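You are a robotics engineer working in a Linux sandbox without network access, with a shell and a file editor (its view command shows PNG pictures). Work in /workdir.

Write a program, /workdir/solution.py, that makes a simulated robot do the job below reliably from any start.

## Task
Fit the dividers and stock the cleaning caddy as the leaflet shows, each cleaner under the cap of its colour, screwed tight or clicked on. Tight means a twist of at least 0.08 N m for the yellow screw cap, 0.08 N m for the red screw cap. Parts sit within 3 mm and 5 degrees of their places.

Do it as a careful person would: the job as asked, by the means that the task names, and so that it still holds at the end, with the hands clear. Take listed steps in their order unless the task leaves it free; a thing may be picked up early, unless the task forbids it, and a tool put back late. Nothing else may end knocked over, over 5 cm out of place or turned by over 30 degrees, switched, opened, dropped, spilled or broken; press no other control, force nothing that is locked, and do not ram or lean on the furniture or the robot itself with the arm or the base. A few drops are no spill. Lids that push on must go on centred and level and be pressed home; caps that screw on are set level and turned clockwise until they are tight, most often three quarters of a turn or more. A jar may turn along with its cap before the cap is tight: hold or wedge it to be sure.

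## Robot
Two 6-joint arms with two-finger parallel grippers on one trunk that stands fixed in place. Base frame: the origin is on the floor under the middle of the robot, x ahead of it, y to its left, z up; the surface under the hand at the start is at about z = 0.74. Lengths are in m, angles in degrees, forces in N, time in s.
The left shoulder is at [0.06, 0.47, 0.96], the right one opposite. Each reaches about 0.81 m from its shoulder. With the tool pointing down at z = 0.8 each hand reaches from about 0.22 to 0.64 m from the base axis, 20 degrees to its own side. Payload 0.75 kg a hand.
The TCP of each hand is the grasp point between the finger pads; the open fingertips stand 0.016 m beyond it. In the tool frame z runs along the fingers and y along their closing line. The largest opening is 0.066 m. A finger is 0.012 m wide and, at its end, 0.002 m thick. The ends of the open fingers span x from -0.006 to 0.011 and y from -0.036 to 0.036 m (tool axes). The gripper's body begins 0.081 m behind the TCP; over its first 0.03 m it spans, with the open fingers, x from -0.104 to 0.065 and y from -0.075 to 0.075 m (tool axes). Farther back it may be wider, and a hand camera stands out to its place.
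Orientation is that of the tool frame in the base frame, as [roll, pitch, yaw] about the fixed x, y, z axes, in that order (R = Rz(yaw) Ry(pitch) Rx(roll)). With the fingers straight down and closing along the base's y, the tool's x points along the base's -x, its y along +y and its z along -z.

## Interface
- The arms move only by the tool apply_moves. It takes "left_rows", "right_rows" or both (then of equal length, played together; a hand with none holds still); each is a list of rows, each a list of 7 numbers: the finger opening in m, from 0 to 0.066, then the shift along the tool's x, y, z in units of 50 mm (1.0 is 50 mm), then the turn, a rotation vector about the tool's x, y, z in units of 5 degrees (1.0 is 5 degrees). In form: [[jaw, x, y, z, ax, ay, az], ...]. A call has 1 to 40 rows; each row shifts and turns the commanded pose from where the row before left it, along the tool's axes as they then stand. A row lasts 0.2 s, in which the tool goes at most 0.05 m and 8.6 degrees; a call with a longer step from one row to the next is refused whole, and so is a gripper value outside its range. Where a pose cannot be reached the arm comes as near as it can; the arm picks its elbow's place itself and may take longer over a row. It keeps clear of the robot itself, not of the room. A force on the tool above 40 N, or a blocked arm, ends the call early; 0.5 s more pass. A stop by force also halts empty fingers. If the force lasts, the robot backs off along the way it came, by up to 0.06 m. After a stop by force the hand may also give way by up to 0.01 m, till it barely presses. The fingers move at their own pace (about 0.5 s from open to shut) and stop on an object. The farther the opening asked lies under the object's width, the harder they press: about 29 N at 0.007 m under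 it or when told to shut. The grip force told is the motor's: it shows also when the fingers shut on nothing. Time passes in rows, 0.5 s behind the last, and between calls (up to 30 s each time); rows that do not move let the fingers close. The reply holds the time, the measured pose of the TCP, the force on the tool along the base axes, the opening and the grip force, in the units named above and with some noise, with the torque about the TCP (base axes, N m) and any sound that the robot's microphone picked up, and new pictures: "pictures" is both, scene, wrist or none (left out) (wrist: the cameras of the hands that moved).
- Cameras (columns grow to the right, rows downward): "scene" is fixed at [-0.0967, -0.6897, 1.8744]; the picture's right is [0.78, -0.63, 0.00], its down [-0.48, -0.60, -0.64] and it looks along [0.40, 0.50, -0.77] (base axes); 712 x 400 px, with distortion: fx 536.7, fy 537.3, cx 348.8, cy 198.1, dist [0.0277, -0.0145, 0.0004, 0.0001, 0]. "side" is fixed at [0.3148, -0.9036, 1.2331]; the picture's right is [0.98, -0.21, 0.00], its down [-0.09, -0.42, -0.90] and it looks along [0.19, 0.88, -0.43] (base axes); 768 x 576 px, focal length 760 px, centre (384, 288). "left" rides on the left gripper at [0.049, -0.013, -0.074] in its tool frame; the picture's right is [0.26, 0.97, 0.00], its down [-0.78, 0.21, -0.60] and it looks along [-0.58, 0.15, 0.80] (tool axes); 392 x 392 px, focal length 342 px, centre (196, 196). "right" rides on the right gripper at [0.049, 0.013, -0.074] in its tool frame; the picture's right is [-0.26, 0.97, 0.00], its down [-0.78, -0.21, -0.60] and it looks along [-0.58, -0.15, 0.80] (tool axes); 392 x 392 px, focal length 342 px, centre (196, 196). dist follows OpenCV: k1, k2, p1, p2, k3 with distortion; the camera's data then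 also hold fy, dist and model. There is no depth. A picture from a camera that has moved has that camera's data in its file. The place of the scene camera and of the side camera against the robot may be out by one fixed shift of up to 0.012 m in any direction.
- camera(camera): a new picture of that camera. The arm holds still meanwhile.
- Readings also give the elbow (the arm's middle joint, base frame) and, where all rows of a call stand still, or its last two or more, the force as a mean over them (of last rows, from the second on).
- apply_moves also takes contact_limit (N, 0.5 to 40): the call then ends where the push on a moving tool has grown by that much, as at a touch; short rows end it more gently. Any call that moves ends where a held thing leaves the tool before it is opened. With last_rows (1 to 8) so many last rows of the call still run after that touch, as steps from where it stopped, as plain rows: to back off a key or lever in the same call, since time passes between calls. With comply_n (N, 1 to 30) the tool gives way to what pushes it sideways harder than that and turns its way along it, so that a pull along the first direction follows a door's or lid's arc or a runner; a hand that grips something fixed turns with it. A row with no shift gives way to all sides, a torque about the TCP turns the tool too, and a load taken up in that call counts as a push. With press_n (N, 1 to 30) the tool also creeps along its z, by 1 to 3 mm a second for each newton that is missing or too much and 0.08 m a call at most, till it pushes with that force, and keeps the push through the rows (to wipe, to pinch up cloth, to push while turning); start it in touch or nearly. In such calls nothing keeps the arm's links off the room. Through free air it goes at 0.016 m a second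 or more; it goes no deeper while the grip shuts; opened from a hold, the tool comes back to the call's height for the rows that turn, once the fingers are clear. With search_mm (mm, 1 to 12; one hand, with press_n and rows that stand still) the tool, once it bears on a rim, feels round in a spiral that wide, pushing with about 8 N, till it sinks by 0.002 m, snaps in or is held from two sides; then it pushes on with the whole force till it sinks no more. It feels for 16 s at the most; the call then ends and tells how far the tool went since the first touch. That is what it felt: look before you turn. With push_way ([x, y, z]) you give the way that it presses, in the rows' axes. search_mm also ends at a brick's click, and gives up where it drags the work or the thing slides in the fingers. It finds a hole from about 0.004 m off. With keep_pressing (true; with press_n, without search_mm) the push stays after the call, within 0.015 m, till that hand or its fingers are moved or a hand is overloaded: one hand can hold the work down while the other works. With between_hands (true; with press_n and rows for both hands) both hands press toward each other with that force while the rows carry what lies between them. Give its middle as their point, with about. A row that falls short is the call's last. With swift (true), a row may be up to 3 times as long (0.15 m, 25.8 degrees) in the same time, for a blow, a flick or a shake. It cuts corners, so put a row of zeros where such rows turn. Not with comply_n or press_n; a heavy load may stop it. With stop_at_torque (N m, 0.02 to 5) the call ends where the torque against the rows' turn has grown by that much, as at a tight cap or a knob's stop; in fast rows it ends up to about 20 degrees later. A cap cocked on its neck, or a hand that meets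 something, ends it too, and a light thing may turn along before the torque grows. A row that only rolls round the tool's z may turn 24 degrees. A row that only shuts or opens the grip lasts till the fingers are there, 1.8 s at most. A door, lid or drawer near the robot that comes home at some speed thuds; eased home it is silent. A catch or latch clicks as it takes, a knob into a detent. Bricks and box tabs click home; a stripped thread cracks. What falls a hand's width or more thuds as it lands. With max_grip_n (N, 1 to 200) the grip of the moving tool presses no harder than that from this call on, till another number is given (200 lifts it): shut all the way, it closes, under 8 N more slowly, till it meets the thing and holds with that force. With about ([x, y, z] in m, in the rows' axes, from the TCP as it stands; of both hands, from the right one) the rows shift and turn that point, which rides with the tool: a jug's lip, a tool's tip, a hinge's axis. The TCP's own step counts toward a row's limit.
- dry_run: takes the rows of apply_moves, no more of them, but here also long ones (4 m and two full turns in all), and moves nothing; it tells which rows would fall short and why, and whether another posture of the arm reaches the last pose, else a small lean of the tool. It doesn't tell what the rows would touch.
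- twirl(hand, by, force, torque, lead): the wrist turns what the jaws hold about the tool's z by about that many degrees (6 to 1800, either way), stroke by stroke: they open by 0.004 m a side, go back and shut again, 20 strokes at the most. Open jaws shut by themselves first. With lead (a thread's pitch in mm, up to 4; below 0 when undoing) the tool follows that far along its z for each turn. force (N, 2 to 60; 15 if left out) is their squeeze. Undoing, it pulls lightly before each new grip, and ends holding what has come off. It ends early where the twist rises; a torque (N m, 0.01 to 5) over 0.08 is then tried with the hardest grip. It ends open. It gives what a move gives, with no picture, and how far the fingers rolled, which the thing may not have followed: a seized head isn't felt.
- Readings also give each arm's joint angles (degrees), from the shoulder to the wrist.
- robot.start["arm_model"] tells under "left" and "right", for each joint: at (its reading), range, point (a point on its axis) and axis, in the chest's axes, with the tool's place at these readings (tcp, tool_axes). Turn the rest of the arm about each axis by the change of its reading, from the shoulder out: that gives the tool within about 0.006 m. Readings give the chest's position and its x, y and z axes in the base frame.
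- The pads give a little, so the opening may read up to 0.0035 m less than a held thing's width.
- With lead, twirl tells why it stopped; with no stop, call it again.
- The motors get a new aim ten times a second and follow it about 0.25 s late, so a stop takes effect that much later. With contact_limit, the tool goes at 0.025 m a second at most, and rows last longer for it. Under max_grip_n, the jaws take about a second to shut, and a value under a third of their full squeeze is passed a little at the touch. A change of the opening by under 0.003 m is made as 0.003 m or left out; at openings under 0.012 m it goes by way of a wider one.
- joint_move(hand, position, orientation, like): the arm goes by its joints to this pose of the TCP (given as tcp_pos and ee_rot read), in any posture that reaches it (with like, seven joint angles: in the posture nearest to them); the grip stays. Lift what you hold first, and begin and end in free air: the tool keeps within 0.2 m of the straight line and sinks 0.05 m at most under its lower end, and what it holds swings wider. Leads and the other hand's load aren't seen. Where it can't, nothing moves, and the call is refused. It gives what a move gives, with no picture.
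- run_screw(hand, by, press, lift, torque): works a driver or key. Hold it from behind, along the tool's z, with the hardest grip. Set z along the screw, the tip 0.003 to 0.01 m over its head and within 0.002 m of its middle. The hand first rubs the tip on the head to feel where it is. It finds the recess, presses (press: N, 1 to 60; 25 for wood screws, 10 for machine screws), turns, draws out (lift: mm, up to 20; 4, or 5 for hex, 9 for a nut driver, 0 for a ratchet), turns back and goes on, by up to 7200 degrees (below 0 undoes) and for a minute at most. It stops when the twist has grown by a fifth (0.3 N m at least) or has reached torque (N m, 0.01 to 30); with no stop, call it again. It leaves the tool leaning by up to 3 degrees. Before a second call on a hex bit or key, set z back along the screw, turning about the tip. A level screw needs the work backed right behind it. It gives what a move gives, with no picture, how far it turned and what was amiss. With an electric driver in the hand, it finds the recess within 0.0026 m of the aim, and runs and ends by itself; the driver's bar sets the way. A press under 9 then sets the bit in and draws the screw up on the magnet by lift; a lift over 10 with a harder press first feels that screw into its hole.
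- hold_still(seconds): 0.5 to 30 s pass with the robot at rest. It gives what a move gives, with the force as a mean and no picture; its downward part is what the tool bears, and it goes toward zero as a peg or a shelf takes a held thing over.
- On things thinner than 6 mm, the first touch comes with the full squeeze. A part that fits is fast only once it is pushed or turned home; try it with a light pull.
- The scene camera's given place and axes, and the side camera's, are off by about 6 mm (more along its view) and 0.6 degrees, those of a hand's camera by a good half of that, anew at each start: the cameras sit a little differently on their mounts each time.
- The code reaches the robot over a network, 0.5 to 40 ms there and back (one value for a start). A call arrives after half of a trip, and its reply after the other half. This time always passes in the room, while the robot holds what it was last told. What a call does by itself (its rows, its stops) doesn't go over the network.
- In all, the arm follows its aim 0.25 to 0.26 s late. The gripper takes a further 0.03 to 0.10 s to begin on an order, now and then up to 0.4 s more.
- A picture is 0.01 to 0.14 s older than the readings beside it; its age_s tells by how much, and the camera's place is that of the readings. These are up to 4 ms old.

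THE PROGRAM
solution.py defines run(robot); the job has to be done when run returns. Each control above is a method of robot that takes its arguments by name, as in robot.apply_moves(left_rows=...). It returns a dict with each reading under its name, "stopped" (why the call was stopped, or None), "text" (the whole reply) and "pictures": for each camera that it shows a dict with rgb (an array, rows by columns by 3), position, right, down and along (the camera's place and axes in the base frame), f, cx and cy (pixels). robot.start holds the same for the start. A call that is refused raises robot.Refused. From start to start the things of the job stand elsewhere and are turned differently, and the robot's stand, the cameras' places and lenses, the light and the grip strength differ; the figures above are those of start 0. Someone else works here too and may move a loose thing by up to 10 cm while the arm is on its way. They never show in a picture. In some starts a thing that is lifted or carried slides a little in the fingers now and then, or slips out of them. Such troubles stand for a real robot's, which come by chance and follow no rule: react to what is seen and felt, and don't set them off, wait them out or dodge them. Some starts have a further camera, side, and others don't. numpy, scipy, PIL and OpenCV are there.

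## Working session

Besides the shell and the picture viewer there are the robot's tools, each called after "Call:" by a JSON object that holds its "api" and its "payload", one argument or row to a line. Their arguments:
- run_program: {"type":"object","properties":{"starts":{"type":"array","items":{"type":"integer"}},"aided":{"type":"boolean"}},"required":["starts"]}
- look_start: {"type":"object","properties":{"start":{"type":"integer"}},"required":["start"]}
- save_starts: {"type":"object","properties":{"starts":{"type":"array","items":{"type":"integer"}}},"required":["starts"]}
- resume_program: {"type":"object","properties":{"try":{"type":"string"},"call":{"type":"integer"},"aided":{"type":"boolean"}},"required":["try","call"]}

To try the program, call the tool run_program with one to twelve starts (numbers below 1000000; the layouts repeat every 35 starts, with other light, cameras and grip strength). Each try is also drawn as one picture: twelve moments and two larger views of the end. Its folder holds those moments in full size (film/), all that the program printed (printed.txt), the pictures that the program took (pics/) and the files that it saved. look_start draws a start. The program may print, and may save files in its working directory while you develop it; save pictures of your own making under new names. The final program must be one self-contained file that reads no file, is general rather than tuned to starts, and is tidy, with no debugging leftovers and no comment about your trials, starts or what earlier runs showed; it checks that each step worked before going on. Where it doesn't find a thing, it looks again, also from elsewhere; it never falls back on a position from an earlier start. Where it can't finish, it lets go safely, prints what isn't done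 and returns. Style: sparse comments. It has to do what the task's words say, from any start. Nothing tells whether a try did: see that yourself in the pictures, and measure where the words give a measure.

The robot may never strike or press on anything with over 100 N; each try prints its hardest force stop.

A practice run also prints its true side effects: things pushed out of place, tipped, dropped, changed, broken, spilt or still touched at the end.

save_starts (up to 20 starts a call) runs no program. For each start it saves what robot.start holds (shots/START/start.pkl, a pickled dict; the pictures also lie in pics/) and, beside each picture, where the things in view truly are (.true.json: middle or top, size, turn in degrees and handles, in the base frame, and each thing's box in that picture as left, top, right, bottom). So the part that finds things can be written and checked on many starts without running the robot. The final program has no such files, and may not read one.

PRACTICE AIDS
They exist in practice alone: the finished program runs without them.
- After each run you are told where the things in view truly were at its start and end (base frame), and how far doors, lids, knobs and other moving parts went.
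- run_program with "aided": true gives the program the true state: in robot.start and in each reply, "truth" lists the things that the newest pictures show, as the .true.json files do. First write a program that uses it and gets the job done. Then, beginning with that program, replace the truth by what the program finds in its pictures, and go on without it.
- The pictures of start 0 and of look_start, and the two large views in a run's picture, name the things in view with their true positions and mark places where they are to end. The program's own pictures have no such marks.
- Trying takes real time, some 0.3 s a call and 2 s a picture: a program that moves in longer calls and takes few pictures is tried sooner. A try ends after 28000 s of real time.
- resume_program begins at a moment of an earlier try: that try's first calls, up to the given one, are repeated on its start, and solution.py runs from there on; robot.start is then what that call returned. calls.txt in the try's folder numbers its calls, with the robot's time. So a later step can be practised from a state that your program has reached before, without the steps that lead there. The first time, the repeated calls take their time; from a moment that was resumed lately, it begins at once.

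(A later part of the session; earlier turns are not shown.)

```bash
cd /workdir && cat src/i_handle.py
```

```text
PAD = np.array([1.5, 0, 6]) * MM
TIP = np.array([3.5, 0, 14.9]) * MM
SQUEEZE = {"push cap": 14}
GRIP_HEIGHTS = {"bottle": (75, 80), "shaker": (76,), "can": (88,)}
DIVIDER_RISE, STAND_OFF = 0.086, 0.07
Grip = namedtuple("Grip", "cost tool point width opening")


def gripping(cost, point, R, width, opening, pad=PAD):
    point = np.array(point, float)
    return Grip(cost, frame(point - R @ pad, R), point, width, opening)


class Handling(Search):
    """Choosing grips, and picking things up and letting them go."""

    def __init__(self, robot):
        super().__init__(robot)
        self.failed = []

    def grips(self, arm, thing):
        """Ways to take a thing, as tool poses in the thing's frame."""
        if thing is self.caddy:
            spots, rolls = (0, 12, -12), (0, 5, -5, 10, -10)
            for side, x, yaw, lean, roll in product((1, -1), spots, (0, 180), range(-10, 41, 10), rolls):
                yield gripping(abs(x) + abs(lean) + 5 * abs(roll), np.array([x, side * 68, 49]) * MM,
                               pointing(yaw * DEG, lean * DEG, roll * DEG), 3 * MM, 0.03)
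        elif thing.kind == "divider":
            spots = (0, 18, 55, 70, 82) if thing is self.dividers[0] else (18, 32, 45)
            rolls, opening, corner = range(-36, 37, 3), 0.02, thing.half[0] / MM - 9
            if thing.fallen:
                spots, rolls, opening = (*spots, corner), range(-25, 26, 5), 0.028
            for x, side, yaw, lean, roll in product(spots, (1, -1), (0, 180), range(0, 41, 10), rolls):
                yield gripping(0.12 * x + 25 * (x == corner) + 0.3 * lean + 2 * abs(roll), (side * x * MM, 0, 0.045),
                               pointing(yaw * DEG, lean * DEG, roll * DEG), 3 * MM, opening)
        else:
            piece = self.cap_on(thing) or thing
            base, width = heading(thing.where()), 2 * piece.half[0]
            heights = GRIP_HEIGHTS.get(piece.kind, (max(12, 700 * piece.height),))
            foot = 0 if piece is thing else piece.pose[2, 3]
            yaws = base + np.arange(4) * np.pi / 2 if piece.kind == "bottle" else np.radians(np.arange(-180, 180, 15))
            rolls = (0, 3, -3) if piece in self.cleaners else (0,)
            for height, yaw, lean, roll, slack in product(heights, yaws, range(0, 36, 5), rolls, (18, 9)):
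                turn = abs(wrap(yaw - self.bearing(arm, thing.centre()))) / DEG
                regrip = 100 if lean and thing.kind == "screw cap" else 0
                yield gripping(height - heights[0] + lean + regrip + 6 * abs(roll) + 0.2 * turn + 2 * (18 - slack),
                               UP * (foot + height * MM), pointing(yaw - base, lean * DEG, roll * DEG),
                               width, min(OPEN, width + slack * MM), PAD * UP if piece.kind == "screw cap" else PAD)

    def taking(self, thing, grip):
        """The tool's pose for a grip. A divider's lean is not followed: held so, it would jam in its clips."""
        T = thing.where()
        if thing in self.dividers and tilt(T) < (8 if thing.fallen else 90) * DEG:
            T = standing(*carry(T, grip.point), heading(T)) @ frame(-grip.point)
        return T @ grip.tool

    @staticmethod
    def backed(thing, tool, distance):
        """The tool on its way to a grip: above it, or back along the fingers if the thing may lie aslant."""
        return tool @ frame(-distance * UP) if thing.fallen or thing.lies() else raised(tool, distance)

    def hand_room(self, T, jaw, thing):
        points = hand_skin(round(jaw, 3), 0.004 if thing in self.dividers else 0.009)
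        return self.room(carry(T, points), [thing, self.cap_on(thing)])

    def squared(self, thing, tool, point):
        """The tool's pose on the thing once the fingers have squeezed it square."""
        across = tool[:3, 1] * (1, 1, 0)
        if thing.kind in ("caddy", "divider", "bottle") and not self.cap_on(thing):
            across = np.rint(across / np.abs(across).max() * 0.7)
        turn = np.cross(tool[:3, 1], across / norm(across))
        R = rot(turn * np.arcsin(norm(turn)) / max(norm(turn), 1e-9)) @ tool[:3, :3]
        return frame(point - R @ (carry(inv(tool), point) * (1, 0, 1)), R)

    def too_low(self, tool):
        """Whether the hand's body comes near the tray, or near whatever stands beside the tray."""
        points = carry(inv(self.rack.pose) @ tool, np.vstack([solid.verts for solid in GRIPPER]))
        return (points[:, 2] < np.where((np.abs(points[:, :2]) < 0.135).all(1), 0.025, 0.075)).any()

    def placings(self, arm, thing, grip, places, rise, spare):
        """The places at which a grip has room and reach, each as (cost, grip, place)."""
        options, held = [], self.squared(thing, grip.tool, grip.point)
        for extra, place in places:
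            tool = place @ held
            if arm.joints(tool, 4 * DEG) is not None and arm.joints(raised(tool, rise), 2 * DEG) is not None:
                tool = raised(tool, 0.022 if thing.fallen else 0.006 if thing.kind == "divider" else 0)
                room = min(spare, self.hand_room(tool, min(OPEN, grip.width + 0.01), thing))
                if room > MM:
                    options.append((grip.cost + extra + 4 * max(0, 7 - room / MM), grip, place))
        return options

    def ranked(self, thing, grips):
        """The grips by their cost, which is raised for those that are like one that has failed."""
        for tool in self.failed:
            grips = [grip._replace(cost=grip.cost + 30 * (tool[:3, 0] @ grip.tool[:3, 0] > 0.75)
                                   + 20 * (thing.fallen and abs((tool - grip.tool)[0, 3]) < 6 * MM)) for grip in grips]
        return sorted(grips, key=lambda grip: grip.cost)

    def easiest(self, arm, thing, grips, places, lift, rise):
        """The easiest grip that has room and reach where the thing stands, and at one of its places if it has any."""
        options = []
        for grip in self.ranked(thing, grips):
            if options and grip.cost > min(option[0] for option in options):
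                break
            tool = self.taking(thing, grip)
            if arm.joints(tool, 3 * DEG) is None or arm.joints(raised(tool, lift)) is None:
                continue
            openings = np.linspace(grip.opening, grip.width, 3 if thing in self.dividers else 1)
            spare = min(self.hand_room(tool, opening, thing) for opening in openings)
            if spare > MM and not (thing.fallen and self.too_low(tool)):
                options += self.placings(arm, thing, grip, places, rise, spare) if places else [(grip.cost, grip, None)]
        return min(options, key=lambda option: option[0])[1:] if options else None

    def choose(self, arm, thing, places, lift, rise):
        choice = self.easiest(arm, thing, self.grips(arm, thing), places, lift, rise)
        if choice is None:
            raise Trouble(f"no grip on the {thing.name} is in reach")
        return choice

    def reach_for(self, arm, thing, grip):
        """Look at a thing from close by and bring the open fingers down around it."""
        hover = STAND_OFF if thing.fallen or thing.lies() else max(thing.height - grip.point[2], 0.008) + 0.03
        arm.jaw = OPEN
        self.travel(arm, self.drawn_in(arm, self.backed(thing, self.taking(thing, grip), hover)))
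        thing.loosen(spread(2, 0.2, 1.5 if thing.kind == "divider" else 0, 1))
        pic = self.shoot(arm)
        shares = self.observe(arm, pic, self.known(), [thing])
        seen = max(shares.get(thing, 0), shares.get(self.cap_on(thing), 0)) > GOOD_FIT
        if len(self.failed) > 1 or thing.fallen:  # in poor light, or among its like, its paint has to do
            seen = seen or self.filled(arm.camera.where(), pic, thing, thing.where())[1] > 0.7
        self.failed.append(grip.tool)
        if not seen:
            raise Trouble(f"the {thing.name} is not where it was")
        arm.jaw = grip.opening
        tool = self.leaned(arm, self.taking(thing, grip), carry(thing.where(), grip.point))
        self.move(arm, self.drawn_in(arm, self.backed(thing, tool, hover - 0.014)), pace=SLOW)
        self.move(arm, tool, pace=SLOW)
        if arm.where()[2, 3] > tool[2, 3] + (0.004 if arm.force[2] > 15 else 0.009):
            raise Trouble(f"the fingers do not come down around the {thing.name}")
        self.settle(arm, tool, within=2.5 * MM, tries=0 if thing.parent in self.arms else 2)
        self.failed.pop()
        return tool

    def grasp(self, arm, thing, grip):
        tool = self.reach_for(arm, thing, grip)
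        if thing.kind == "divider":  # tip it about its foot, or it would lever its tray along
            arm.jaw, foot = 0.009, carry(inv(tool) @ thing.where(), grip.point * (1, 1, 0.2))
            self.move(arm, tool @ frame((0, foot[1], 0)), pace=SLOW)
        self.jaws(arm, 0, max_grip_n=SQUEEZE.get((self.cap_on(thing) or thing).kind, 200))
        if not grip.width - 5 * MM < arm.width < grip.width + 6 * MM or arm.width < MM:
            raise Trouble(f"the fingers missed the {thing.name}")
        thing.origin = thing.where()
        thing.hand_to(arm)
        thing.pose = inv(self.squared(thing, inv(thing.pose), grip.point))
        arm.held, arm.gripped = thing, min(arm.width, grip.width)
        thing.slide(1, spread(1.5, 1.5, 0.1 if self.cap_on(thing) else 0.6 if thing in self.cleaners else 2, 1.5))

    def pick(self, arm, thing, grip, lift):
        on_tray = thing.parent is None
        self.grasp(arm, thing, grip)
        for other in self.loose(self.things) if on_tray else ():  # the tray may have shifted
            if other is not self.caddy and (other in self.cleaners) == (thing in self.cleaners):
                other.loosen(spread(6, 0, 0, 2) if thing.kind == "divider" else spread(1, 0, 0, 0.3))
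        lifted = self.drawn_in(arm, raised(arm.where(), lift))
        self.move(arm, lifted, pace=0.015)
        if thing in self.dividers and arm.where()[2, 3] < lifted[2, 3] - 0.014:
            self.failed.append(grip.tool)
            self.lower_back(arm)
            raise Trouble(f"the {thing.name} sticks")

    def holding(self, arm, pose):
        """The tool's pose that puts its load at this pose."""
        return self.leaned(arm, pose @ inv(arm.held.pose), pose[:3, 3])

    def release(self, arm, parent):
        thing, arm.held = arm.held, None
        thing.hand_to(parent)
        self.jaws(arm, arm.width + 0.011)
        return thing

    def let_go(self, arm, parent, height=0.05):
        self.release(arm, parent)
        self.move(arm, self.drawn_in(arm, raised(arm.where(), height)), pace=0.015)
        self.jaws(arm, OPEN)

    @staticmethod
    def stand(thing, z, sigmas):
        thing.put(standing(*thing.pose[:2, 3], z, heading(thing.pose)), sigmas, thing.parent)

    def put_back(self, arm):
        self.travel(arm, self.holding(arm, raised(arm.held.origin, 0.02)))
        self.look(arm, [arm.held])
        self.lower_back(arm)

    def lower_back(self, arm):
        thing = arm.held
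        self.move(arm, self.holding(arm, thing.origin), pace=0.005, free=False)
        self.let_go(arm, None)
        thing.put(thing.origin, spread(4, 1, 0.5, 4))

    def press(self, arm, point, forces, sound):
        """Push straight down with the fingertips, harder from one force to the next until the sound is heard."""
        options = []
        for turn in range(-90, 91, 30):
            R = pointing(self.bearing(arm, point) + turn * DEG)
            tool = self.leaned(arm, frame(point - R @ TIP, R), point)
            if arm.joints(tool, -DEG) is not None:
                room = min(0.015, self.hand_room(raised(tool, 0.02), 0.012, None), self.apart(arm, tool) / 2)
                options.append((room - abs(turn) * 2e-5, tool))
        if not options:
            raise Trouble(f"the {arm.name} hand does not reach that far")
        tool, arm.jaw = max(options, key=lambda option: option[0])[1], 0.012
        self.travel(arm, self.drawn_in(arm, raised(tool, 0.02)))
        self.move(arm, raised(tool, 0.005), pace=0.005)
        self.settle(arm, raised(tool, 0.005), TIP, 1.5 * MM)
        q = arm.joints(tool, -3 * DEG)
        give, reached = arm.give(q, TIP, -UP), 0
        for force in forces:
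            self.follow({arm: [q + f * give for f in [*np.linspace(reached, force, 6), force, force]]}, free=False)
            print('     pressed',force,gap(tool,arm.where())/U)  # dbg
            reached = force
            if sound in self.heard or arm.force[2] > 31:
                break
        way_up = [arm.joints(self.drawn_in(arm, raised(tool, dz)), -5 * DEG) for dz in (0.01, 0.02, 0.035)]
        self.follow({arm: [q + f * give for f in np.linspace(reached, 0, 6)] + way_up}, free=False)
        self.jaws(arm, OPEN)

    def slide_tray(self, shift):
        """Slide the tray of dividers and caps, with the fingers astride its nearest divider."""
        arm, handle, load = self.left, self.dividers[2], self.loose(self.dividers + self.caps)
        grip, _ = self.choose(arm, handle, [], 0.03, 0.03)
        tool = frame(shift + 0.006 * shift / norm(shift)) @ self.reach_for(arm, handle, grip)
        arm.jaw = 0.012
        self.move(arm, self.leaned(arm, tool, tool[:3, 3]), pace=0.005, free=False)
        self.rack.pose = frame(shift) @ self.rack.pose
        for thing in load:
            thing.doubted = True
            if thing in self.dividers:
                thing.put(frame(shift) @ thing.pose, spread(6, 1, 2, 4))
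        self.jaws(arm, 0.026)
        self.back_off(arm, 0.05)
        for thing in load:
            if thing.doubted and not thing.fallen:
                self.seek(arm, thing)
```

```bash
cd /workdir && cat src/f_scene.py
```

```text
FAIR_FIT, GOOD_FIT, CLEAR_FIT = 0.32, 0.42, 0.6
PLAINNESS = {"screw cap": 0, "push cap": 0, "bottle": 1, "caddy": 2, "can": 3, "shaker": 3, "divider": 4}
# how far a guess may be off in height, lean and heading
LEEWAY = {"caddy": (0.2, 0.1, 8), "divider": (1, 0.7, 8), "rack": (0.5, 0.2, 6), "bottle": (1.5, 0.2, 12),
          "fallen": (5, 6, 8)}
DEBUG = False  # dbg


class Scene:
    """The things of the job, and what the hands' cameras tell about them."""

    def __init__(self, start):
        belief = self.belief = Belief()
        self.left, self.right = Arm(belief, "left", start), Arm(belief, "right", start)
        self.arms = (self.left, self.right)
        self.caddy = Thing(belief, "caddy", "caddy", "white", caddy_shape())
        self.dividers = [Thing(belief, "long divider", "divider", "teal", long_shape())] + [
            Thing(belief, f"short divider {k}", "divider", "teal", short_shape()) for k in (1, 2)]
        self.cleaners = [Thing(belief, f"{colour} {kind}", kind, colour, CLEANER_SHAPES[kind](colour))
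                         for colour, kind, _, _ in STOCK]
        self.caps = [Thing(belief, f"{colour} cap", "screw cap" if kind == "bottle" else "push cap", colour,
                           cap_shape(colour, *CAP_SIZES[kind])) for colour, kind, _, _ in STOCK]
        self.rack = Thing(belief, "rack", "rack", "teal", rack_shape(dict(zip(self.dividers, CLIPS))))
        self.tray = Thing(belief, "tray", "tray", "none", tray_shape())
        self.tray.put(np.eye(4), np.zeros(6), self.rack)
        self.things = [self.caddy] + self.dividers + self.cleaners + self.caps

    def known(self):
        return [thing for thing in self.things if thing.pose is not None]

    def cap_on(self, thing):
        return next((cap for cap in self.caps if cap.parent is thing), None)

    @staticmethod
    def loose(things):
        return [thing for thing in things if thing.parent is None]

    def racked(self):
        return [divider for divider in self.loose(self.dividers) if not divider.fallen]

    def pieces(self, C, without=None, toward=None):
        """The solids that a camera at C may see; with toward, only those in line with that thing."""
        back = inv(C)
        pieces = [("stand", ROBOT_STAND, back)]
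        for thing in self.known():
            T = back @ thing.where()
            if thing is not without and (toward is None or self.in_line(C[:3, 3], thing, toward)):
                pieces += [(thing.name, solid, T) for solid in thing.solids]
        for arm in self.arms:
            T = back @ arm.where()
            if arm.fingers is not without:
                own = norm(C[:3, 3] - arm.camera.where()[:3, 3]) < MM
                solids = finger_shapes(round(arm.width, 4), False) + ([] if own else GRIPPER)
                pieces += [(arm.name, solid, T) for solid in solids]
        return pieces

    @staticmethod
    def in_line(eye, a, b):
        u, v = a.centre() - eye, b.centre() - eye
        apart = np.arccos(np.clip(u @ v / norm(u) / norm(v), -1, 1))
        return apart < np.arcsin(min(1, a.radius / norm(u))) + np.arcsin(min(1, b.radius / norm(v))) + 0.1

    def fit(self, arm, pic, node, within=None):
        T, G, S = self.belief.between(arm.camera, node)
        others = self.pieces(arm.camera.where(), node, node if isinstance(node, Thing) else None)
        return G, S, trace(pic, node, T, S, others, within)

    def fit_fingers(self, arm, pic):
        arm.fingers.solids = finger_shapes(round(arm.width, 4), True)
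        return self.fit(arm, pic, arm.fingers)

    @staticmethod
    def in_view(arm, pic, thing):
        Q = carry(inv(arm.camera.where()), thing.centre())
        margin = thing.radius / max(Q[2], 0.05) * pic.focal[0] * 0.7
        return Q[2] > 0.03 and norm(Q) < 0.65 and pic.inside(pic.project(Q[None]), -margin)[0]

    def observe(self, arm, pic, things, focus):
        """Refine the things' poses from a picture, the plainest first; returns the share found of each outline."""
        shares, eye = {}, arm.camera.where()[:3, 3]
        queue = [thing for thing in things if thing.pose is not None and self.in_view(arm, pic, thing)]
        queue.sort(key=lambda thing: (PLAINNESS[thing.kind], norm(thing.centre() - eye)))
        for last in (False, True):
            waiting, queue = queue, []
            for thing in waiting:
                fitted = thing.fast and thing in self.dividers
                if fitted and (self.caddy in queue or shares.get(self.caddy, 1) < GOOD_FIT):
                    queue.append(thing)  # its few borders are easily mistaken while the caddy is in doubt
                    continue
                G, S, fit = self.fit(arm, pic, thing)
                if fit is None or self.mistakable(arm, thing, S):
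                    continue
                if fit.share < CLEAR_FIT:
                    if not last:
                        queue.append(thing)
                        continue
                    if fit.points < 30 or fitted or self.hidden(arm, pic, thing):
                        continue
                    if thing in [self.cap_on(sought) or sought for sought in focus]:
                        G, S, fit = self.refit(arm, pic, thing, fit) or (G, S, fit)
                if fit.share > GOOD_FIT:
                    self.belief.fuse(G, S, fit._replace(information=fit.information * ramp(fit.share, 0.35, 0.8)))
                shares[thing], thing.doubted = fit.share, fit.share < (GOOD_FIT if thing.doubted else 0.15)
        return shares

    def mistakable(self, arm, thing, S):
        """Whether a divider's place is so uncertain that its neighbour could be taken for it."""
        across = arm.camera.where()[:3, :3].T @ thing.where()[:3, 1]
        return thing in self.dividers and across @ S[:3, :3] @ across > 0.011 ** 2

    def hidden(self, arm, pic, thing):
        return (thing is not self.caddy and not thing.rides_on(arm)
                and self.filled(arm.camera.where(), pic, thing, thing.where())[0] < 0.25)

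    def refit(self, arm, pic, thing, poor):
        """A clearly better fit on the idea that the thing has been pushed, or has slid in the fingers."""
        saved, moved = self.belief.P.copy(), thing.parent if thing.fast else thing
        if moved.parent in self.arms:
            moved.slide(1)
        elif moved.parent in self.cleaners:
            moved.loosen(spread(3, 3, 4, 0))
        else:
            moved.loosen(spread(6, 1, 3 if moved.kind == "divider" else 0.5, 4))
        G, S, fit = self.fit(arm, pic, thing)
        if fit and fit.share > max(0.52, poor.share + 0.25) and fit.points > 0.6 * poor.points:
            print('   refit',thing.name,'%.2f -> %.2f'%(poor.share,fit.share),fit.step/U)  # dbg
            return G, S, fit
        self.belief.P = saved

    @staticmethod
    def on_level(C, pic, uv, z):
        rays = pic.rays(uv) @ C[:3, :3].T
        return C[:3, 3] + rays * ((z - C[2, 3]) / np.minimum(rays[:, 2], -0.05))[:, None]

    @staticmethod
    def silhouette(C, pic, thing, pose, paint, grow=0):
        mask, T = np.zeros(pic.rgb.shape[:2], np.uint8), inv(C) @ pose
        for solid in thing.solids:
            Q = carry(T, solid.verts)
            if solid.paint == paint and Q[:, 2].min() > 0.01:
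                cv2.fillConvexPoly(mask, cv2.convexHull(np.rint(pic.project(Q)).astype(np.int32)), 1)
        return cv2.dilate(mask, np.ones((2 * grow + 1,) * 2, np.uint8)) > 0

    def unclaimed(self, C, pic, thing):
        """Where the picture has the thing's paint and no other known thing accounts for it."""
        mask = pic.paint[thing.paint] > 0.5
        for other in self.known():
            if other is not thing and any(solid.paint == thing.paint for solid in other.solids):
                mask &= ~self.silhouette(C, pic, other, other.where(), thing.paint, 3)
        return mask

    def blob_guesses(self, C, pic, thing):
        mask, foot, guesses = self.unclaimed(C, pic, thing), TABLE + TRAY, []
        _, labels, stats, _ = cv2.connectedComponentsWithStats(mask.astype(np.uint8), connectivity=4)
        for k in 1 + np.flatnonzero(stats[1:, cv2.CC_STAT_AREA] > 120):
            blob, options = np.argwhere(labels == k)[:, ::-1], []
            for level in (0.15, 0.3, 0.45, 0.6, 0.75) if thing in self.cleaners else (0.55,):
                points = self.on_level(C, pic, blob, foot + level * thing.height)[:, :2]
                centre, yaw = points.mean(0), 0.0
                if thing.kind == "divider":
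                    along = np.linalg.eigh(np.cov(points.T))[1][:, 1]
                    ends = np.percentile((points - centre) @ along, [1, 99])
                    slant = thing.height * abs((centre - C[:2, 3]) @ along) / (C[2, 3] - foot - level * thing.height)
                    if not 0.55 < np.ptp(ends) / (2 * thing.half[0] + slant) < 1.2:
                        continue
                    centre, yaw = centre + along * ends.mean(), np.arctan2(along[1], along[0])
                if 0.15 < centre[0] < (0.77 if thing.kind == "divider" else 0.72) and abs(centre[1]) < 0.65:
                    shape = self.silhouette(C, pic, thing, standing(*centre, foot, yaw), thing.paint)
                    covered, area = (shape & mask).sum(), shape.sum()
                    if covered > (0.07 if thing in self.cleaners else 0.15) * area and len(blob) < 1.8 * area:
                        options.append((covered - 0.2 * area, centre, yaw))
            if options:
                _, centre, yaw = max(options, key=lambda option: option[0])
                guesses += [(standing(*centre, foot, yaw + turn * DEG), blob)
                            for turn in ((0, 30, -30) if thing.kind == "bottle" else (0,))]
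        return guesses

    def lying_guesses(self, C, pic, cleaner):
        """Lay a cleaner, either way round, along each patch of its paint, or along two that its label may part."""
        mask, level = self.unclaimed(C, pic, cleaner), TABLE + TRAY + cleaner.half[0]
        _, labels, stats, _ = cv2.connectedComponentsWithStats(cv2.medianBlur(mask.astype(np.uint8), 5))
        large = [k for k in 1 + np.argsort(-stats[1:, cv2.CC_STAT_AREA])[:4] if stats[k, cv2.CC_STAT_AREA] > 300]
        for pair in combinations_with_replacement(large, 2):
            blob = np.argwhere(np.isin(labels, pair))[:, ::-1]
            centre, sides, angle = cv2.minAreaRect(np.float32(self.on_level(C, pic, blob, level)[:, :2]))
            if 0.8 < max(sides) / cleaner.painted < 1.8 and min(sides) < 0.09 and 0.15 < centre[0] < 0.75:
                for yaw in np.radians([angle, angle + 180]) + np.pi / 2 * (sides[1] > sides[0]):
                    yield lying(*centre, level, yaw) @ frame(-UP * cleaner.painted / 2), blob

    def fallen_guesses(self, C, pic, cleaner, upright):
        """A cleaner that has fallen may lie; and standing or lying, it may be propped on its tray's rim."""
        def propped(T, turn):
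            return frame(5 * MM * UP) @ T @ frame(cleaner.middle, rot(turn)) @ frame(-cleaner.middle)

        flat = list(self.lying_guesses(C, pic, cleaner))
        return (flat + [(propped(T, (0, slope * DEG, 0)), blob) for T, blob in flat for slope in (10, -10)]
                + [(propped(T, np.eye(3)[axis] * slope * DEG), blob)
                   for T, blob in upright for axis, slope in product((0, 1), (15, -15))])

    def rack_guesses(self, C, pic):
        """Slide the rack's shape, at many headings, over each large patch of its paint."""
        mask, foot, peaks = self.unclaimed(C, pic, self.rack), TABLE + TRAY, []
        vote = (np.where(mask, 1, -1) * (1 - pic.paint["dark"])).astype(np.float32)
        vote = cv2.copyMakeBorder(cv2.resize(vote, None, fx=0.5, fy=0.5, interpolation=cv2.INTER_AREA), *[24] * 4, 0)
        _, _, stats, middles = cv2.connectedComponentsWithStats(mask.astype(np.uint8))
        last = self.rack.pose
        yaws = np.arange(0, 360, 12) * DEG if last is None else heading(last) + np.arange(-36, 37, 12) * DEG
        for uv in middles[1:][stats[1:, cv2.CC_STAT_AREA] > 700]:
            for yaw in yaws:
                at = uv
                for _ in range(2):
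                    pose = standing(*self.on_level(C, pic, at, foot + 0.03)[0, :2], foot, yaw)
                    shape = self.silhouette(C, pic, self.rack, pose, "teal")[::2, ::2].astype(np.float32)
                    _, score, _, shift = cv2.minMaxLoc(cv2.matchTemplate(vote, shape, cv2.TM_CCORR))
                    at = at + 2 * (np.array(shift) - 24)
                peaks.append((score, standing(*self.on_level(C, pic, at, foot + 0.03)[0, :2], foot, yaw)))
        peaks.sort(key=lambda peak: -peak[0])
        return [(T, np.argwhere(mask & self.silhouette(C, pic, self.rack, T, "teal", 20))[:, ::-1])
                for score, T in peaks[:3] if score > 300]

    def caddy_guesses(self, C, pic):
        """Slide the rim's shape, at many headings, over a map of all that is not table."""
        pitch, corner = 4 * MM, np.array([0.05, -0.6])
        cells = np.stack(np.meshgrid(np.arange(190), np.arange(300), indexing="ij"), -1)
        Q = carry(inv(C), np.dstack([corner + cells * pitch, np.full(cells.shape[:2], TABLE + CADDY_RIM)]))
        uv = pic.project(np.maximum(Q, (-9, -9, 0.01)).reshape(-1, 3)).reshape(cells.shape)
        solid = pic.paint["white"]
        if any(thing.parent is self.caddy for thing in self.known()):
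            solid = np.max([solid] + [pic.paint[name] for name in HUES], axis=0)
        seen = pic.inside(uv) * (1 - sample(pic.paint["dark"], uv))
        top = (seen * (sample(solid, uv) - 0.5)).astype(np.float32)
        offsets = np.stack(np.meshgrid(*[np.arange(-38, 39) * pitch] * 2, indexing="ij"), -1)
        peaks, last = [], 0 if self.caddy.pose is None else heading(self.caddy.where())
        for yaw in last + np.radians(np.arange(-90, 90, 10)):
            out = (np.abs(offsets @ about(2, yaw)[:2, :2]) - (0.105, 0.069)).max(-1)
            inner, ring = out < 0, (out > 0.008) & (out < 0.032)
            score = cv2.filter2D(top, -1, inner / inner.sum() - ring / ring.sum(), borderType=cv2.BORDER_CONSTANT)
            score[int((0.68 - corner[0]) / pitch):] = -1
            cell = np.unravel_index(score.argmax(), score.shape)
            peaks.append((score.max(), standing(*(corner + np.array(cell) * pitch), TABLE, yaw)))
        peaks.sort(key=lambda peak: -peak[0])
        return [(T, None) for score, T in peaks[:4] if score > 0.3]

    def filled(self, C, pic, thing, pose):
        """How much of the thing shows at this pose, and the share of that which has its paint; labels are left out."""
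        T = inv(C) @ pose
        corners = pic.project(np.maximum(np.vstack([carry(T, solid.verts) for solid in thing.solids]), (-9, -9, 0.02)))
        uv = np.stack(np.meshgrid(*np.linspace(corners.min(0), corners.max(0), 30).T), -1).reshape(-1, 2)
        rays = pic.rays(uv)
        which, depth = cast([(thing.name, solid, T) for solid in thing.solids], rays)
        uv, rays, depth, which = (a[which >= 0] for a in (uv, rays, depth, which))
        shown = pic.inside(uv, 0) & (cast(self.pieces(C, thing, thing), rays)[1] > depth)
        plain = shown & (np.array([solid.paint for solid in thing.solids])[which] == thing.paint)
        if thing in self.cleaners:
            plain &= carry(inv(T), rays * depth[:, None])[:, 2] > 0.68 * thing.height
        if plain.sum() < 5:
            return shown.sum() / max(len(shown), 1), 0.0
        painted = sample(pic.paint[thing.paint], uv[None, plain]) > (0.5 if thing is self.caddy else 0.2)
        return shown.mean(), painted.mean()

    def find(self, arm, pic, thing):
        """Search a picture for a thing, wherever it may stand; a cleaner that has got lost may have fallen."""
        C, best = arm.camera.where(), None
        before, saved = (thing.pose, thing.parent), self.belief.P.copy()
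        guesses = (self.caddy_guesses(C, pic) if thing is self.caddy
                   else self.rack_guesses(C, pic) if thing is self.rack else self.blob_guesses(C, pic, thing))
        if thing in self.cleaners and thing.pose is not None:
            guesses += self.fallen_guesses(C, pic, thing, guesses)
        for T, blob in guesses:
            fallen = tilt(T) > DEG
            sigmas = spread(50, *LEEWAY.get("fallen" if fallen else thing.kind, (2, 0.2, 0.5)))
            thing.put(T, sigmas)
            G, S, fit = self.fit(arm, pic, thing, within=12)
            if fit is None or fit.points < (100 if thing in (self.caddy, self.rack) else 25):
                continue
            thing.pose = C @ nudge(inv(C) @ T, fit.step)
            shown, fill = self.filled(C, pic, thing, thing.pose)
            fill = ramp(fill, 0.7, 0.9) if thing in self.caps else ramp(fill, 0.55, 0.8)
            merit = fit.share * ramp(shown, 0.45, 0.65) * fill * (0.72 if fallen else 1)
            if blob is not None:
                merit *= self.silhouette(C, pic, thing, thing.pose, thing.paint, 2)[blob[:, 1], blob[:, 0]].mean() ** 2
            if DEBUG: print('      ',thing.name,thing.pose[:3,3],'share %.2f n %d shown %.2f fill %.2f merit %.2f'%(fit.share,fit.points,shown,fill,merit),self.crowded(thing))  # dbg
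            if merit > (best[0] if best else 0.42) and not self.crowded(thing):
                best = merit, T, sigmas, thing.pose, fit
        if best is None:
            (thing.pose, thing.parent), self.belief.P = before, saved
            return False
        # start anew from the fitted place, so that the guess's own error is not laid to the arm
        _, guess, sigmas, found, fit = best
        sight, turn = found[:3, 3] - C[:3, 3], about(2, heading(found @ inv(guess)))
        thing.put(frame(C[:3, 3] + sight * (guess - C)[2, 3] / sight[2], turn @ guess[:3, :3]), sigmas)
        T, G, S = self.belief.between(arm.camera, thing)
        self.belief.fuse(G, S, fit._replace(step=gap(T, inv(C) @ found)))
        thing.doubted = False
        return True

    def crowded(self, thing):
        """Whether this pose would put the thing and another loose one in the same place."""
        for other in self.known():
            if other is not thing and other.parent is None and not other.doubted:
                for a, b in ((thing, other), (other, thing)):
                    if a in self.cleaners and a.lies():
                        continue
                    if (np.abs(carry(inv(a.where()), b.centre())[:2]) < a.half + 0.3 * b.half.min()).all():
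                        return True
        return False

    def label_side(self, arm, pic):
        """+1 if the picture shows the label where the caddy's pose has it, -1 if opposite, 0 if it cannot tell."""
        C, T = arm.camera.where(), self.caddy.where()
        for side in (1, -1):
            patch = carry(T, MM * np.array(block(np.arange(-38, 39, 4), (-70 * side,), np.arange(20, 45, 4))))
            sight = C[:3, 3] - patch.mean(0)
            if -side * T[:3, 1] @ sight < 0.17 * norm(sight):
                continue
            Q = carry(inv(C), patch)
            distance = np.linalg.norm(Q, axis=1)
            uv = pic.project(Q)
            shown = pic.inside(uv) & (cast(self.pieces(C), Q / distance[:, None])[1] > distance - 3 * MM)
            if shown.mean() > 0.35:
                teal, white = (sample(pic.paint[name], uv[None, shown]).mean() for name in ("teal", "white"))
                return side if teal > 0.25 else -side if teal < 0.04 and white > 0.5 else 0
        return 0
```

```bash
cd /workdir && cat src/g_body.py src/j_place.py
```

```text
FAST, STEADY, SLOW = 0.04, 0.025, 0.008
OPEN = 0.066


class Trouble(Exception):
    pass


def raised(T, dz):
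    return frame(T[:3, 3] + UP * dz, T[:3, :3])


@lru_cache(maxsize=None)
def skin(solid, pitch):
    """Points spread over a solid's surface."""
    corners, points = solid.verts, []
    for a, b, c in corners[ConvexHull(corners).simplices]:
        n = int(max(norm(a - b), norm(b - c), norm(c - a)) / pitch) + 1
        points += [a + (b - a) * i / n + (c - a) * j / n for i in range(n + 1) for j in range(n + 1 - i)]
    points = np.vstack([corners, points])
    return points[np.unique(np.rint(points / pitch * 1.5), axis=0, return_index=True)[1]]


@lru_cache(maxsize=None)
def hand_skin(jaw, pitch=0.009):
    return np.vstack([skin(s, pitch) for s in finger_shapes(jaw, False)] + [skin(s, 0.02) for s in GRIPPER])


class Body(Scene):
    """Moving and looking."""

    def __init__(self, robot):
        super().__init__(robot.start)
        self.robot, self.heard = robot, ""

    def call(self, control, **arguments):
        try:
            reply = getattr(self.robot, control)(**arguments)
        except self.robot.Refused as refusal:
            raise Trouble(f"{control} was refused: {refusal}")
        self.heard += str(reply.get("heard", ""))
        for arm in self.arms:
            arm.sense(reply)
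        return reply

    def snap(self, arm):
        return self.robot.camera(camera=arm.name)["pictures"][arm.name]

    def shoot(self, arm):
        pic = Picture(self.snap(arm), arm.gains)
        arm.took(pic)
        return pic

    def look(self, arm, focus):
        return self.observe(arm, self.shoot(arm), self.known(), focus)

    def bones(self, arm, T):
        """Balls that cover the forearm, the hand and its load: their centres and radii."""
        q, y = arm.joints(T, -4 * DEG), max(arm.jaw, arm.width) / MM / 2
        points = arm.chain(arm.q if q is None else q)[1]
        balls = np.array([(3, y, 0, 19), (3, -y, 0, 19), (0, y + 17, -40, 28), (0, -y - 17, -40, 28),
                          (0, 45, -90, 42), (0, -45, -90, 42), (42, 0, -90, 30),
                          (-45, 0, -130, 40), (-90, 0, -125, 38), (0, 0, -150, 45)]) * MM
        balls = np.vstack([balls, np.insert(self.load_skin(arm, 0.03), 3, 0.008, axis=1)])
        fore = np.c_[np.linspace(points[2], points[3], 6), np.full(6, 0.05)]
        return np.vstack([np.c_[carry(T, balls[:, :3]), balls[:, 3]], fore])

    def other(self, arm):
        return self.left if arm is self.right else self.right

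    def apart(self, arm, T, balls=None):
        other = self.other(arm)
        a, b = self.bones(arm, T), self.bones(other, other.where()) if balls is None else balls
        return (np.linalg.norm(a[:, None, :3] - b[:, :3], axis=2) - a[:, 3:] - b[:, 3]).min()

    def room(self, points, skip):
        """How near the points come to any thing."""
        least = min(0.04, KEEP_OUT.distance(points))
        for thing in self.known() + ([] if self.rack.pose is None else [self.tray]):
            if thing in skip:
                continue
            near = carry(inv(thing.where()), points)
            near = near[np.linalg.norm(near - thing.middle, axis=1) < thing.radius + least]
            for solid in thing.solids if len(near) else ():
                least = min(least, solid.distance(near))
        return least

    def load_of(self, arm):
        return [thing for thing in self.known() if thing.rides_on(arm)]

    def load_skin(self, arm, pitch):
        poses = {thing: inv(arm.where()) @ thing.where() for thing in self.load_of(arm)}
        points = [carry(T, skin(solid, pitch)) for thing, T in poses.items() for solid in thing.solids]
        return np.vstack([np.zeros((0, 3))] + points)

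    def clearance(self, arm, T):
        """Room around the hand and its load in free travel; trays are allowed for by height alone."""
        hand = hand_skin(round(arm.width if arm.held else arm.jaw, 3))
        points = carry(T, np.vstack([hand, self.load_skin(arm, 0.015)]))
        return min(self.room(points, self.load_of(arm)), points[:, 2].min() - TABLE - 0.015)

    @staticmethod
    def route(arm, goals, pace, start=None):
        """A joint path through the goals, along straight lines where the joints allow; None if out of range."""
        q = arm.q if start is None else start
        path, T = [], arm.reached(q)
        for goal in goals:
            end = arm.joints(goal, -3 * DEG)
            if end is None:
                return None
            rough = arm.side * (end[0] - q[0] - end[5] + q[5])
            change = goal[:3, :3] @ T[:3, :3].T
            turn = rough + wrap(heading(change) - rough)
            rest, shift = rotvec(about(2, -turn) @ change), goal[:3, 3] - T[:3, 3]
            n = int(max(norm(shift), np.hypot(turn, norm(rest)) / 3.5) / pace) + 1
            line = [arm.joints(frame(T[:3, 3] + f * shift, about(2, f * turn) @ rot(f * rest) @ T[:3, :3]), -5 * DEG)
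                    for f in np.arange(1, n + 1) / n]
            if any(step is None for step in line) or np.abs(np.diff([q] + line, axis=0)).max() > 25 * DEG:
                line = list(np.linspace(q, end, int(norm((end - q) * LEVERS) / pace) + 2)[1:])
            path, T, q = path + line, goal, end
        return path

    def follow(self, paths, free=True):
        """Lead the arms along their joint paths."""
        before = {arm: arm.q for arm in paths}
        rows = {arm: arm.rows(path) for arm, path in paths.items()}
        count = max(map(len, rows.values()))
        rows = {arm: np.array(own + [[arm.jaw] + [0] * 6] * (count - len(own))) for arm, own in rows.items()}
        for first in range(0, count, 40):
            part = {arm.name + "_rows": own[first:first + 40].tolist() for arm, own in rows.items()}
            reply = self.call("apply_moves", **part)
            stopped = reply["stopped"] or ("out of reach" if "out of reach" in reply["text"] else None)
            if stopped:
                for arm in paths:
                    arm.aim = arm.read
                raise Trouble(f"stopped on the way: {stopped}")
        for arm in self.arms:
            if arm.slipped():
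                raise Trouble(f"the {arm.held.name} has slipped")
        for arm in paths if free else ():
            arm.learn(before[arm])

    def move(self, arm, *goals, pace=STEADY, free=True):
        path = self.route(arm, goals, pace)
        if path is None:
            raise Trouble(f"the {arm.name} hand does not reach that far")
        self.follow({arm: path}, free)

    def settle(self, arm, goal, point=(0, 0, 0), within=MM, tries=4):
        """Come down anew until this point of the tool is at its place; the joints stop a little at random."""
        for k in range(tries):
            miss = carry(goal, point) - carry(arm.where(), point)
            if norm(miss[:2]) < within * (1 + k / 8) and abs(miss[2]) < 3.5 * MM:
                return
            self.move(arm, self.drawn_in(arm, raised(goal, 0.007)), goal, pace=0.005)

    @staticmethod
    def drawn_in(arm, T):
        """The pose itself if it is in reach, else the nearest such pose toward the shoulder."""
        inward = (arm.shoulder - T[:3, 3]) * (1, 1, 0)
        for step in np.arange(0, 0.16, 0.01):
            near = frame(T[:3, 3] + step * inward / norm(inward), T[:3, :3])
            if arm.joints(near) is not None:
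                return near
        return T

    def leaned(self, arm, T, pivot):
        """The pose itself if it is in reach, else the pose tipped about the pivot until it is."""
        axis = about(2, self.bearing(arm, pivot))[:, 1]
        for angle in np.arange(0, 12) * DEG:
            near = frame(pivot, rot(-angle * axis)) @ frame(-pivot) @ T
            if arm.joints(near, -DEG) is not None:
                return near
        return T

    def way_to(self, arm, goal, start=None):
        """A joint path to the goal over everything in between."""
        here, best = arm.reached(arm.q if start is None else start), None
        pace, margin = (STEADY, 0.028) if arm.held else (FAST, 0.018)  # a load may have slid down in the fingers
        at_ends = min(margin, self.clearance(arm, here) - MM, self.clearance(arm, goal) - MM)

        def wanted(T):
            return margin if min(norm((T - end)[:2, 3]) for end in (here, goal)) > 0.03 else at_ends

        for rise in (None, 0, 0.02, 0.04, 0.07, 0.1, 0.14):
            level = max(here[2, 3], goal[2, 3]) + (rise or 0)
            vias = [self.drawn_in(arm, raised(T, level - T[2, 3])) for T in (here, goal) if level > T[2, 3] + MM]
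            path = self.route(arm, ([] if rise is None else vias) + [goal], pace, start)
            if path:
                spare = min(self.clearance(arm, T) - wanted(T) for T in map(arm.reached, path))
                if spare >= 0:
                    return path
                if best is None or spare > best[0] + 2 * MM:
                    best = spare, path
        if best is None:
            raise Trouble(f"the {arm.name} hand has no way to go")
        return best[1]

    def way_past(self, arm, goal):
        """A way to the goal past the other arm, if need be round by the arm's own side; None if there is none."""
        path = self.way_to(arm, goal)
        if self.brushes(arm, path):
            path = self.way_to(arm, self.home(arm))
            path = path + self.way_to(arm, goal, path[-1])
        return None if self.brushes(arm, path) else path

    def travel(self, arm, goal):
        """Go to the goal, at half speed near the other arm; that one goes home if it is in the way."""
        path, other, eased = self.way_past(arm, goal), self.other(arm), [arm.q]
        if path is None:
            self.follow({other: self.way_to(other, self.home(other))})
        for q in path or self.way_to(arm, goal):
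            eased += [(eased[-1] + q) / 2, q] if self.apart(arm, arm.reached(q)) < 0.05 else [q]
        self.follow({arm: eased[1:]})

    def brushes(self, arm, path):
        return min(self.apart(arm, arm.reached(q)) for q in path) < min(0.029, self.apart(arm, arm.where()) - MM)

    def back_off(self, arm, height):
        """Rise after a push or a stop."""
        goal = self.drawn_in(arm, raised(arm.where(), height))
        if arm.joints(goal, -3 * DEG) is None:
            goal = arm.reached(np.clip(arm.q - (0, height / LEVERS[1], 0, 0, 0, 0), LOWEST, HIGHEST))
        self.move(arm, goal, pace=0.015, free=False)
        self.take_aim(arm)

    def take_aim(self, arm):
        """Give the motors a known aim, where the arm stands."""
        arm.aim = arm.chain(arm.q - arm.rest(arm.q))[0]
        self.call("joint_move", hand=arm.name, position=arm.aim[:3, 3].tolist(),
                  orientation=Rotation.from_matrix(arm.aim[:3, :3]).as_euler("xyz", degrees=True).tolist(),
                  like=np.degrees(np.insert(arm.q, 2, 0)).tolist())

    def jaws(self, arm, opening, **options):
        arm.jaw = float(np.clip(opening, 0, OPEN))
        return self.call("apply_moves", **{arm.name + "_rows": [[arm.jaw, 0, 0, 0, 0, 0, 0]]}, **options)

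    @staticmethod
    def vantages(arm, target, yaw, lean, distance, swing):
        """Poses in reach whose camera has the target in the middle, each with its distance from the wish."""
        options = [(abs(turn) + abs(tip) + 90 * abs(scale - 1), turn, tip, scale) for turn, tip, scale in product(
            range(-swing, swing + 1, 15), range(-30, 41, 10), (1, 0.85, 1.15, 1.3, 1.5, 0.7))]
        for cost, turn, tip, scale in sorted(options, key=lambda option: option[0]):
            R = pointing(yaw + turn * DEG, lean + tip * DEG)
            T = frame(target - R @ carry(arm.camera.pose, UP * distance * scale), R)
            if T[2, 3] > TABLE + 0.08 and arm.joints(T, 6 * DEG) is not None:
                yield cost, T

    def first_clear(self, arm, options, works=(), passes=()):
        """The first pose that has room, clear of where the other hand works and passes, and a way past the former."""
        works, passes = ([self.bones(self.other(arm), T) for T in poses] for poses in (works, passes))
        cut_off = []
        for _, T in options:
            homeward = (self.home(arm) - T)[:3, 3]
            way = [(frame(f * homeward) @ T, balls, 0.032 - 0.03 * f) for f in (0, 0.2, 0.4) for balls in works]
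            way += [(T, balls, 0.032) for balls in passes]
            if all(self.apart(arm, P, balls) > least for P, balls, least in way) and self.clearance(arm, T) > 0.03:
                if not works or self.way_past(arm, T):
                    return T
                cut_off.append(T)
                if len(cut_off) == 8:
                    break
        if not cut_off:
            raise Trouble(f"the {arm.name} camera has no place to look from")
        return cut_off[0]

    def vantage(self, arm, target, yaw, lean, distance):
        return self.first_clear(arm, self.vantages(arm, target, yaw, lean, distance, 60))

    @staticmethod
    def bearing(arm, point):
        return np.arctan2(*(point - arm.shoulder)[1::-1])

    @staticmethod
    def home(arm):
        return frame((0.3, -0.33 * arm.side, 1.0), pointing(arm.side * 25 * DEG))
class Placing(Handling):
    """One hand brings a part to its seat while the other one watches."""

    def __init__(self, robot):
        super().__init__(robot)
        self.sides = []

    def host(self, part):
        return self.cleaners[self.caps.index(part)] if part in self.caps else self.caddy

    def seats(self, part):
        """The poses that a part may take on its host, each with a cost."""
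        if part is self.dividers[0]:
            return [(0, standing(0, 0, CADDY_FLOOR, yaw)) for yaw in (0, np.pi)]
        if part in self.dividers:
            side = 1 if part is self.dividers[1] else -1
            return [(0, standing(side * CELL[0] / 2, 0, CADDY_FLOOR, yaw)) for yaw in (np.pi / 2, -np.pi / 2)]
        yaw = heading(part.where()) - heading(self.host(part).where())
        if part in self.caps:
            return [(0.05 * abs(turn), standing(0, 0, CAP_SEATS[self.host(part).kind], yaw + turn * DEG))
                    for turn in range(-90, 91, 15)]
        _, _, column, row = STOCK[self.cleaners.index(part)]
        if part.kind == "bottle":
            yaw -= wrap(yaw, np.pi / 2)
        return [(100 * abs(turn), standing(column * CELL[0], row * CELL[1], CADDY_FLOOR, yaw + turn * np.pi / 2))
                for turn in (0, 1, -1)]

    def places(self, part):
        return [(cost, self.host(part).where() @ seat) for cost, seat in self.seats(part)]

    def seated(self, divider):
        """Its ends are hidden by the walls, which also hold them: what counts is its height and its face."""
        offs = [gap(np.eye(4), inv(place) @ divider.where()) for _, place in self.places(divider)]
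        return divider.parent not in self.arms and any(
            abs(off[0]) < 0.012 and abs(off[1]) < 4.5 * MM and off[2] < 4 * MM and norm(off[3:]) < 5 * DEG
            for off in offs)

    def off(self, part, seat):
        return gap(self.host(part).where() @ seat, part.where())

    def over(self, arm, height):
        """The tool's pose that holds its load this high over its seat."""
        return self.holding(arm, self.host(arm.held).where() @ raised(arm.held.seat, height))

    @staticmethod
    def sight(origin, points, screens):
        distance, pieces = np.linalg.norm(points - origin, axis=1), []
        for solids, T in screens:
            T = frame(-origin) @ T
            pieces += [(None, solid, T) for solid in solids]
        return (cast(pieces, (points - origin) / distance[:, None])[1] > distance).mean()

    def post(self, worker, part, target, works, passes=()):
        """Send the free hand to where its camera has a good sight of the other one's work, from a fresh side."""
        eye, tool = self.other(worker), works[0]
        shift = tool @ inv(worker.where())
        watched = {thing: shift @ thing.where() for thing in self.load_of(worker)} or {part: part.where()}
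        if part in self.caps:
            watched[self.host(part)] = self.host(part).where()
        points = np.vstack([carry(T, skin(solid, 0.015)) for thing, T in watched.items() for solid in thing.solids])
        points = points[points[:, 2] > points[:, 2].max() - 0.045]
        points = points[::1 + len(points) // 80]
        walls = MM * np.array(block((-104, 0, 104), (-69, 69), (0, 62)))
        walls = carry(watched.get(self.caddy, self.caddy.where()), walls)
        screens = [(finger_shapes(round(worker.width, 4), False) + GRIPPER, tool), ([ROBOT_STAND], np.eye(4))]
        near = [(thing.solids, thing.where()) for thing in self.known()
                if thing not in watched and norm(thing.centre() - target) < 0.16]
        options = []
        for cost, T in self.vantages(eye, target, self.bearing(eye, target), 12 * DEG, 0.25, 90):
            lens = carry(T, eye.camera.pose[:3, 3])
            side = (lens - target) / norm(lens - target)
            stale = max([ramp(side @ used, 0.7, 0.95) for used in self.sides[-2:]], default=0)
            edge_on = max(0, 0.5 - abs(watched[part][:3, 1] @ side)) if part in self.dividers else 0
            flat = max(0, (0.35 if part in self.caps else 0.55) - side[2])
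            seen = self.sight(lens, points, screens + near) + 0.6 * self.sight(lens, walls, screens)
            remote = 2 * max(0, norm(lens - target) - 0.25) + 0.4 * ramp(lens[0], 0.19, 0.04)
            options.append((0.0015 * cost + 0.4 * stale + edge_on + 1.5 * flat + remote - seen, T))
        eye.jaw = OPEN
        self.travel(eye, self.first_clear(eye, sorted(options, key=lambda option: option[0]), works, passes))
        side = eye.camera.where()[:3, 3] - target
        self.sides.append(side / norm(side))
        print('   post az %.0f dip %.0f dist %.2f'%(np.arctan2(side[1],side[0])/DEG,np.arcsin(self.sides[-1][2])/DEG,norm(side)))  # dbg

    def watch(self, part):
        """Both cameras look at a part and its host; a host that is out of their sight is trusted."""
        host = self.host(part)
        arms = self.arms[::-1] if part.parent in self.cleaners else self.arms  # a cap's height shows best from aside
        seen = [self.look(arm, [self.caddy, host, part]) for arm in arms]
        found = {thing for shares in seen for thing, share in shares.items()
                 if share > (FAIR_FIT if thing.parent in self.arms else GOOD_FIT)}
        found |= {thing.parent for thing in found - {part}}
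        for thing in (host, part):
            if thing not in found and (thing is part or any(thing in shares for shares in seen)):
                raise Trouble(f"the {thing.name} is not seen where it should be")

    def take(self, arm, part, lift, rise):
        """Pick a part up, unless it is in the hand already, by a grip that also suits its seat."""
        if arm.held is None:
            grip, place = self.choose(arm, part, self.places(part), lift, rise)
            print('grip',part.name,grip.point/MM,'cost %.0f'%grip.cost,Rotation.from_matrix((part.where()@grip.tool)[:3,:3]).as_euler('xyz',degrees=True))  # dbg
            part.seat = inv(self.host(part).where()) @ place
            self.pick(arm, part, grip, lift)

    def bring(self, arm, rise, sweep=()):
        part, tool = arm.held, self.over(arm, 0)
        target = carry(self.host(part).where() @ part.seat, UP * (0 if part in self.caps else 0.06))
        self.approach(arm, self.over(arm, rise), part, target, [tool, raised(tool, rise), *sweep])

    def approach(self, arm, goal, part, target, works):
        self.post(arm, part, target, works, [arm.reached(q) for q in self.way_to(arm, goal)])
        self.travel(arm, goal)

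    def line_up(self, arm, height, within):
        """Look and correct until the load hangs this high over its seat."""
        part, aim = arm.held, height
        for k in range(5):
            self.watch(part)
            off = self.off(part, raised(part.seat, height))
            print('   off',off/U)  # dbg
            if off[2] < 5 * MM and norm(off[:2]) < within * (1 + k / 5) and norm(off[3:]) < (1.5 + k) * DEG:
                return
            if k and off[2] < -3 * MM:  # it may be dragging
                aim += 3 * MM
            self.move(arm, self.over(arm, aim), pace=SLOW)
            self.settle(arm, self.over(arm, aim), part.pose[:3, 3], within, 2)
        raise Trouble(f"the {part.name} does not come over its place")

    def set_down(self, arm):
        cleaner = arm.held
        for k in range(4):
            if k:
                self.move(arm, self.over(arm, 0.007), pace=0.004)
                cleaner.slide(1, spread(0.6, 1, 0.1 if self.cap_on(cleaner) else 0.4, 0.3))
            self.line_up(arm, 0.007, 3 * MM)
            self.move(arm, self.over(arm, 0.5 * MM), pace=0.004, free=False)
            print('   down',self.off(cleaner,cleaner.seat)/U)  # dbg
            if norm(self.off(cleaner, cleaner.seat)[:2]) < (1.3 + 0.25 * k) * MM:
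                break
        self.caddy.loosen(spread(1, 0, 0, 0.5))
        self.let_go(arm, self.caddy, 0.06)
        self.stand(cleaner, CADDY_FLOOR, spread(2, 0.3, 0.2, 3))
        self.watch(cleaner)
```

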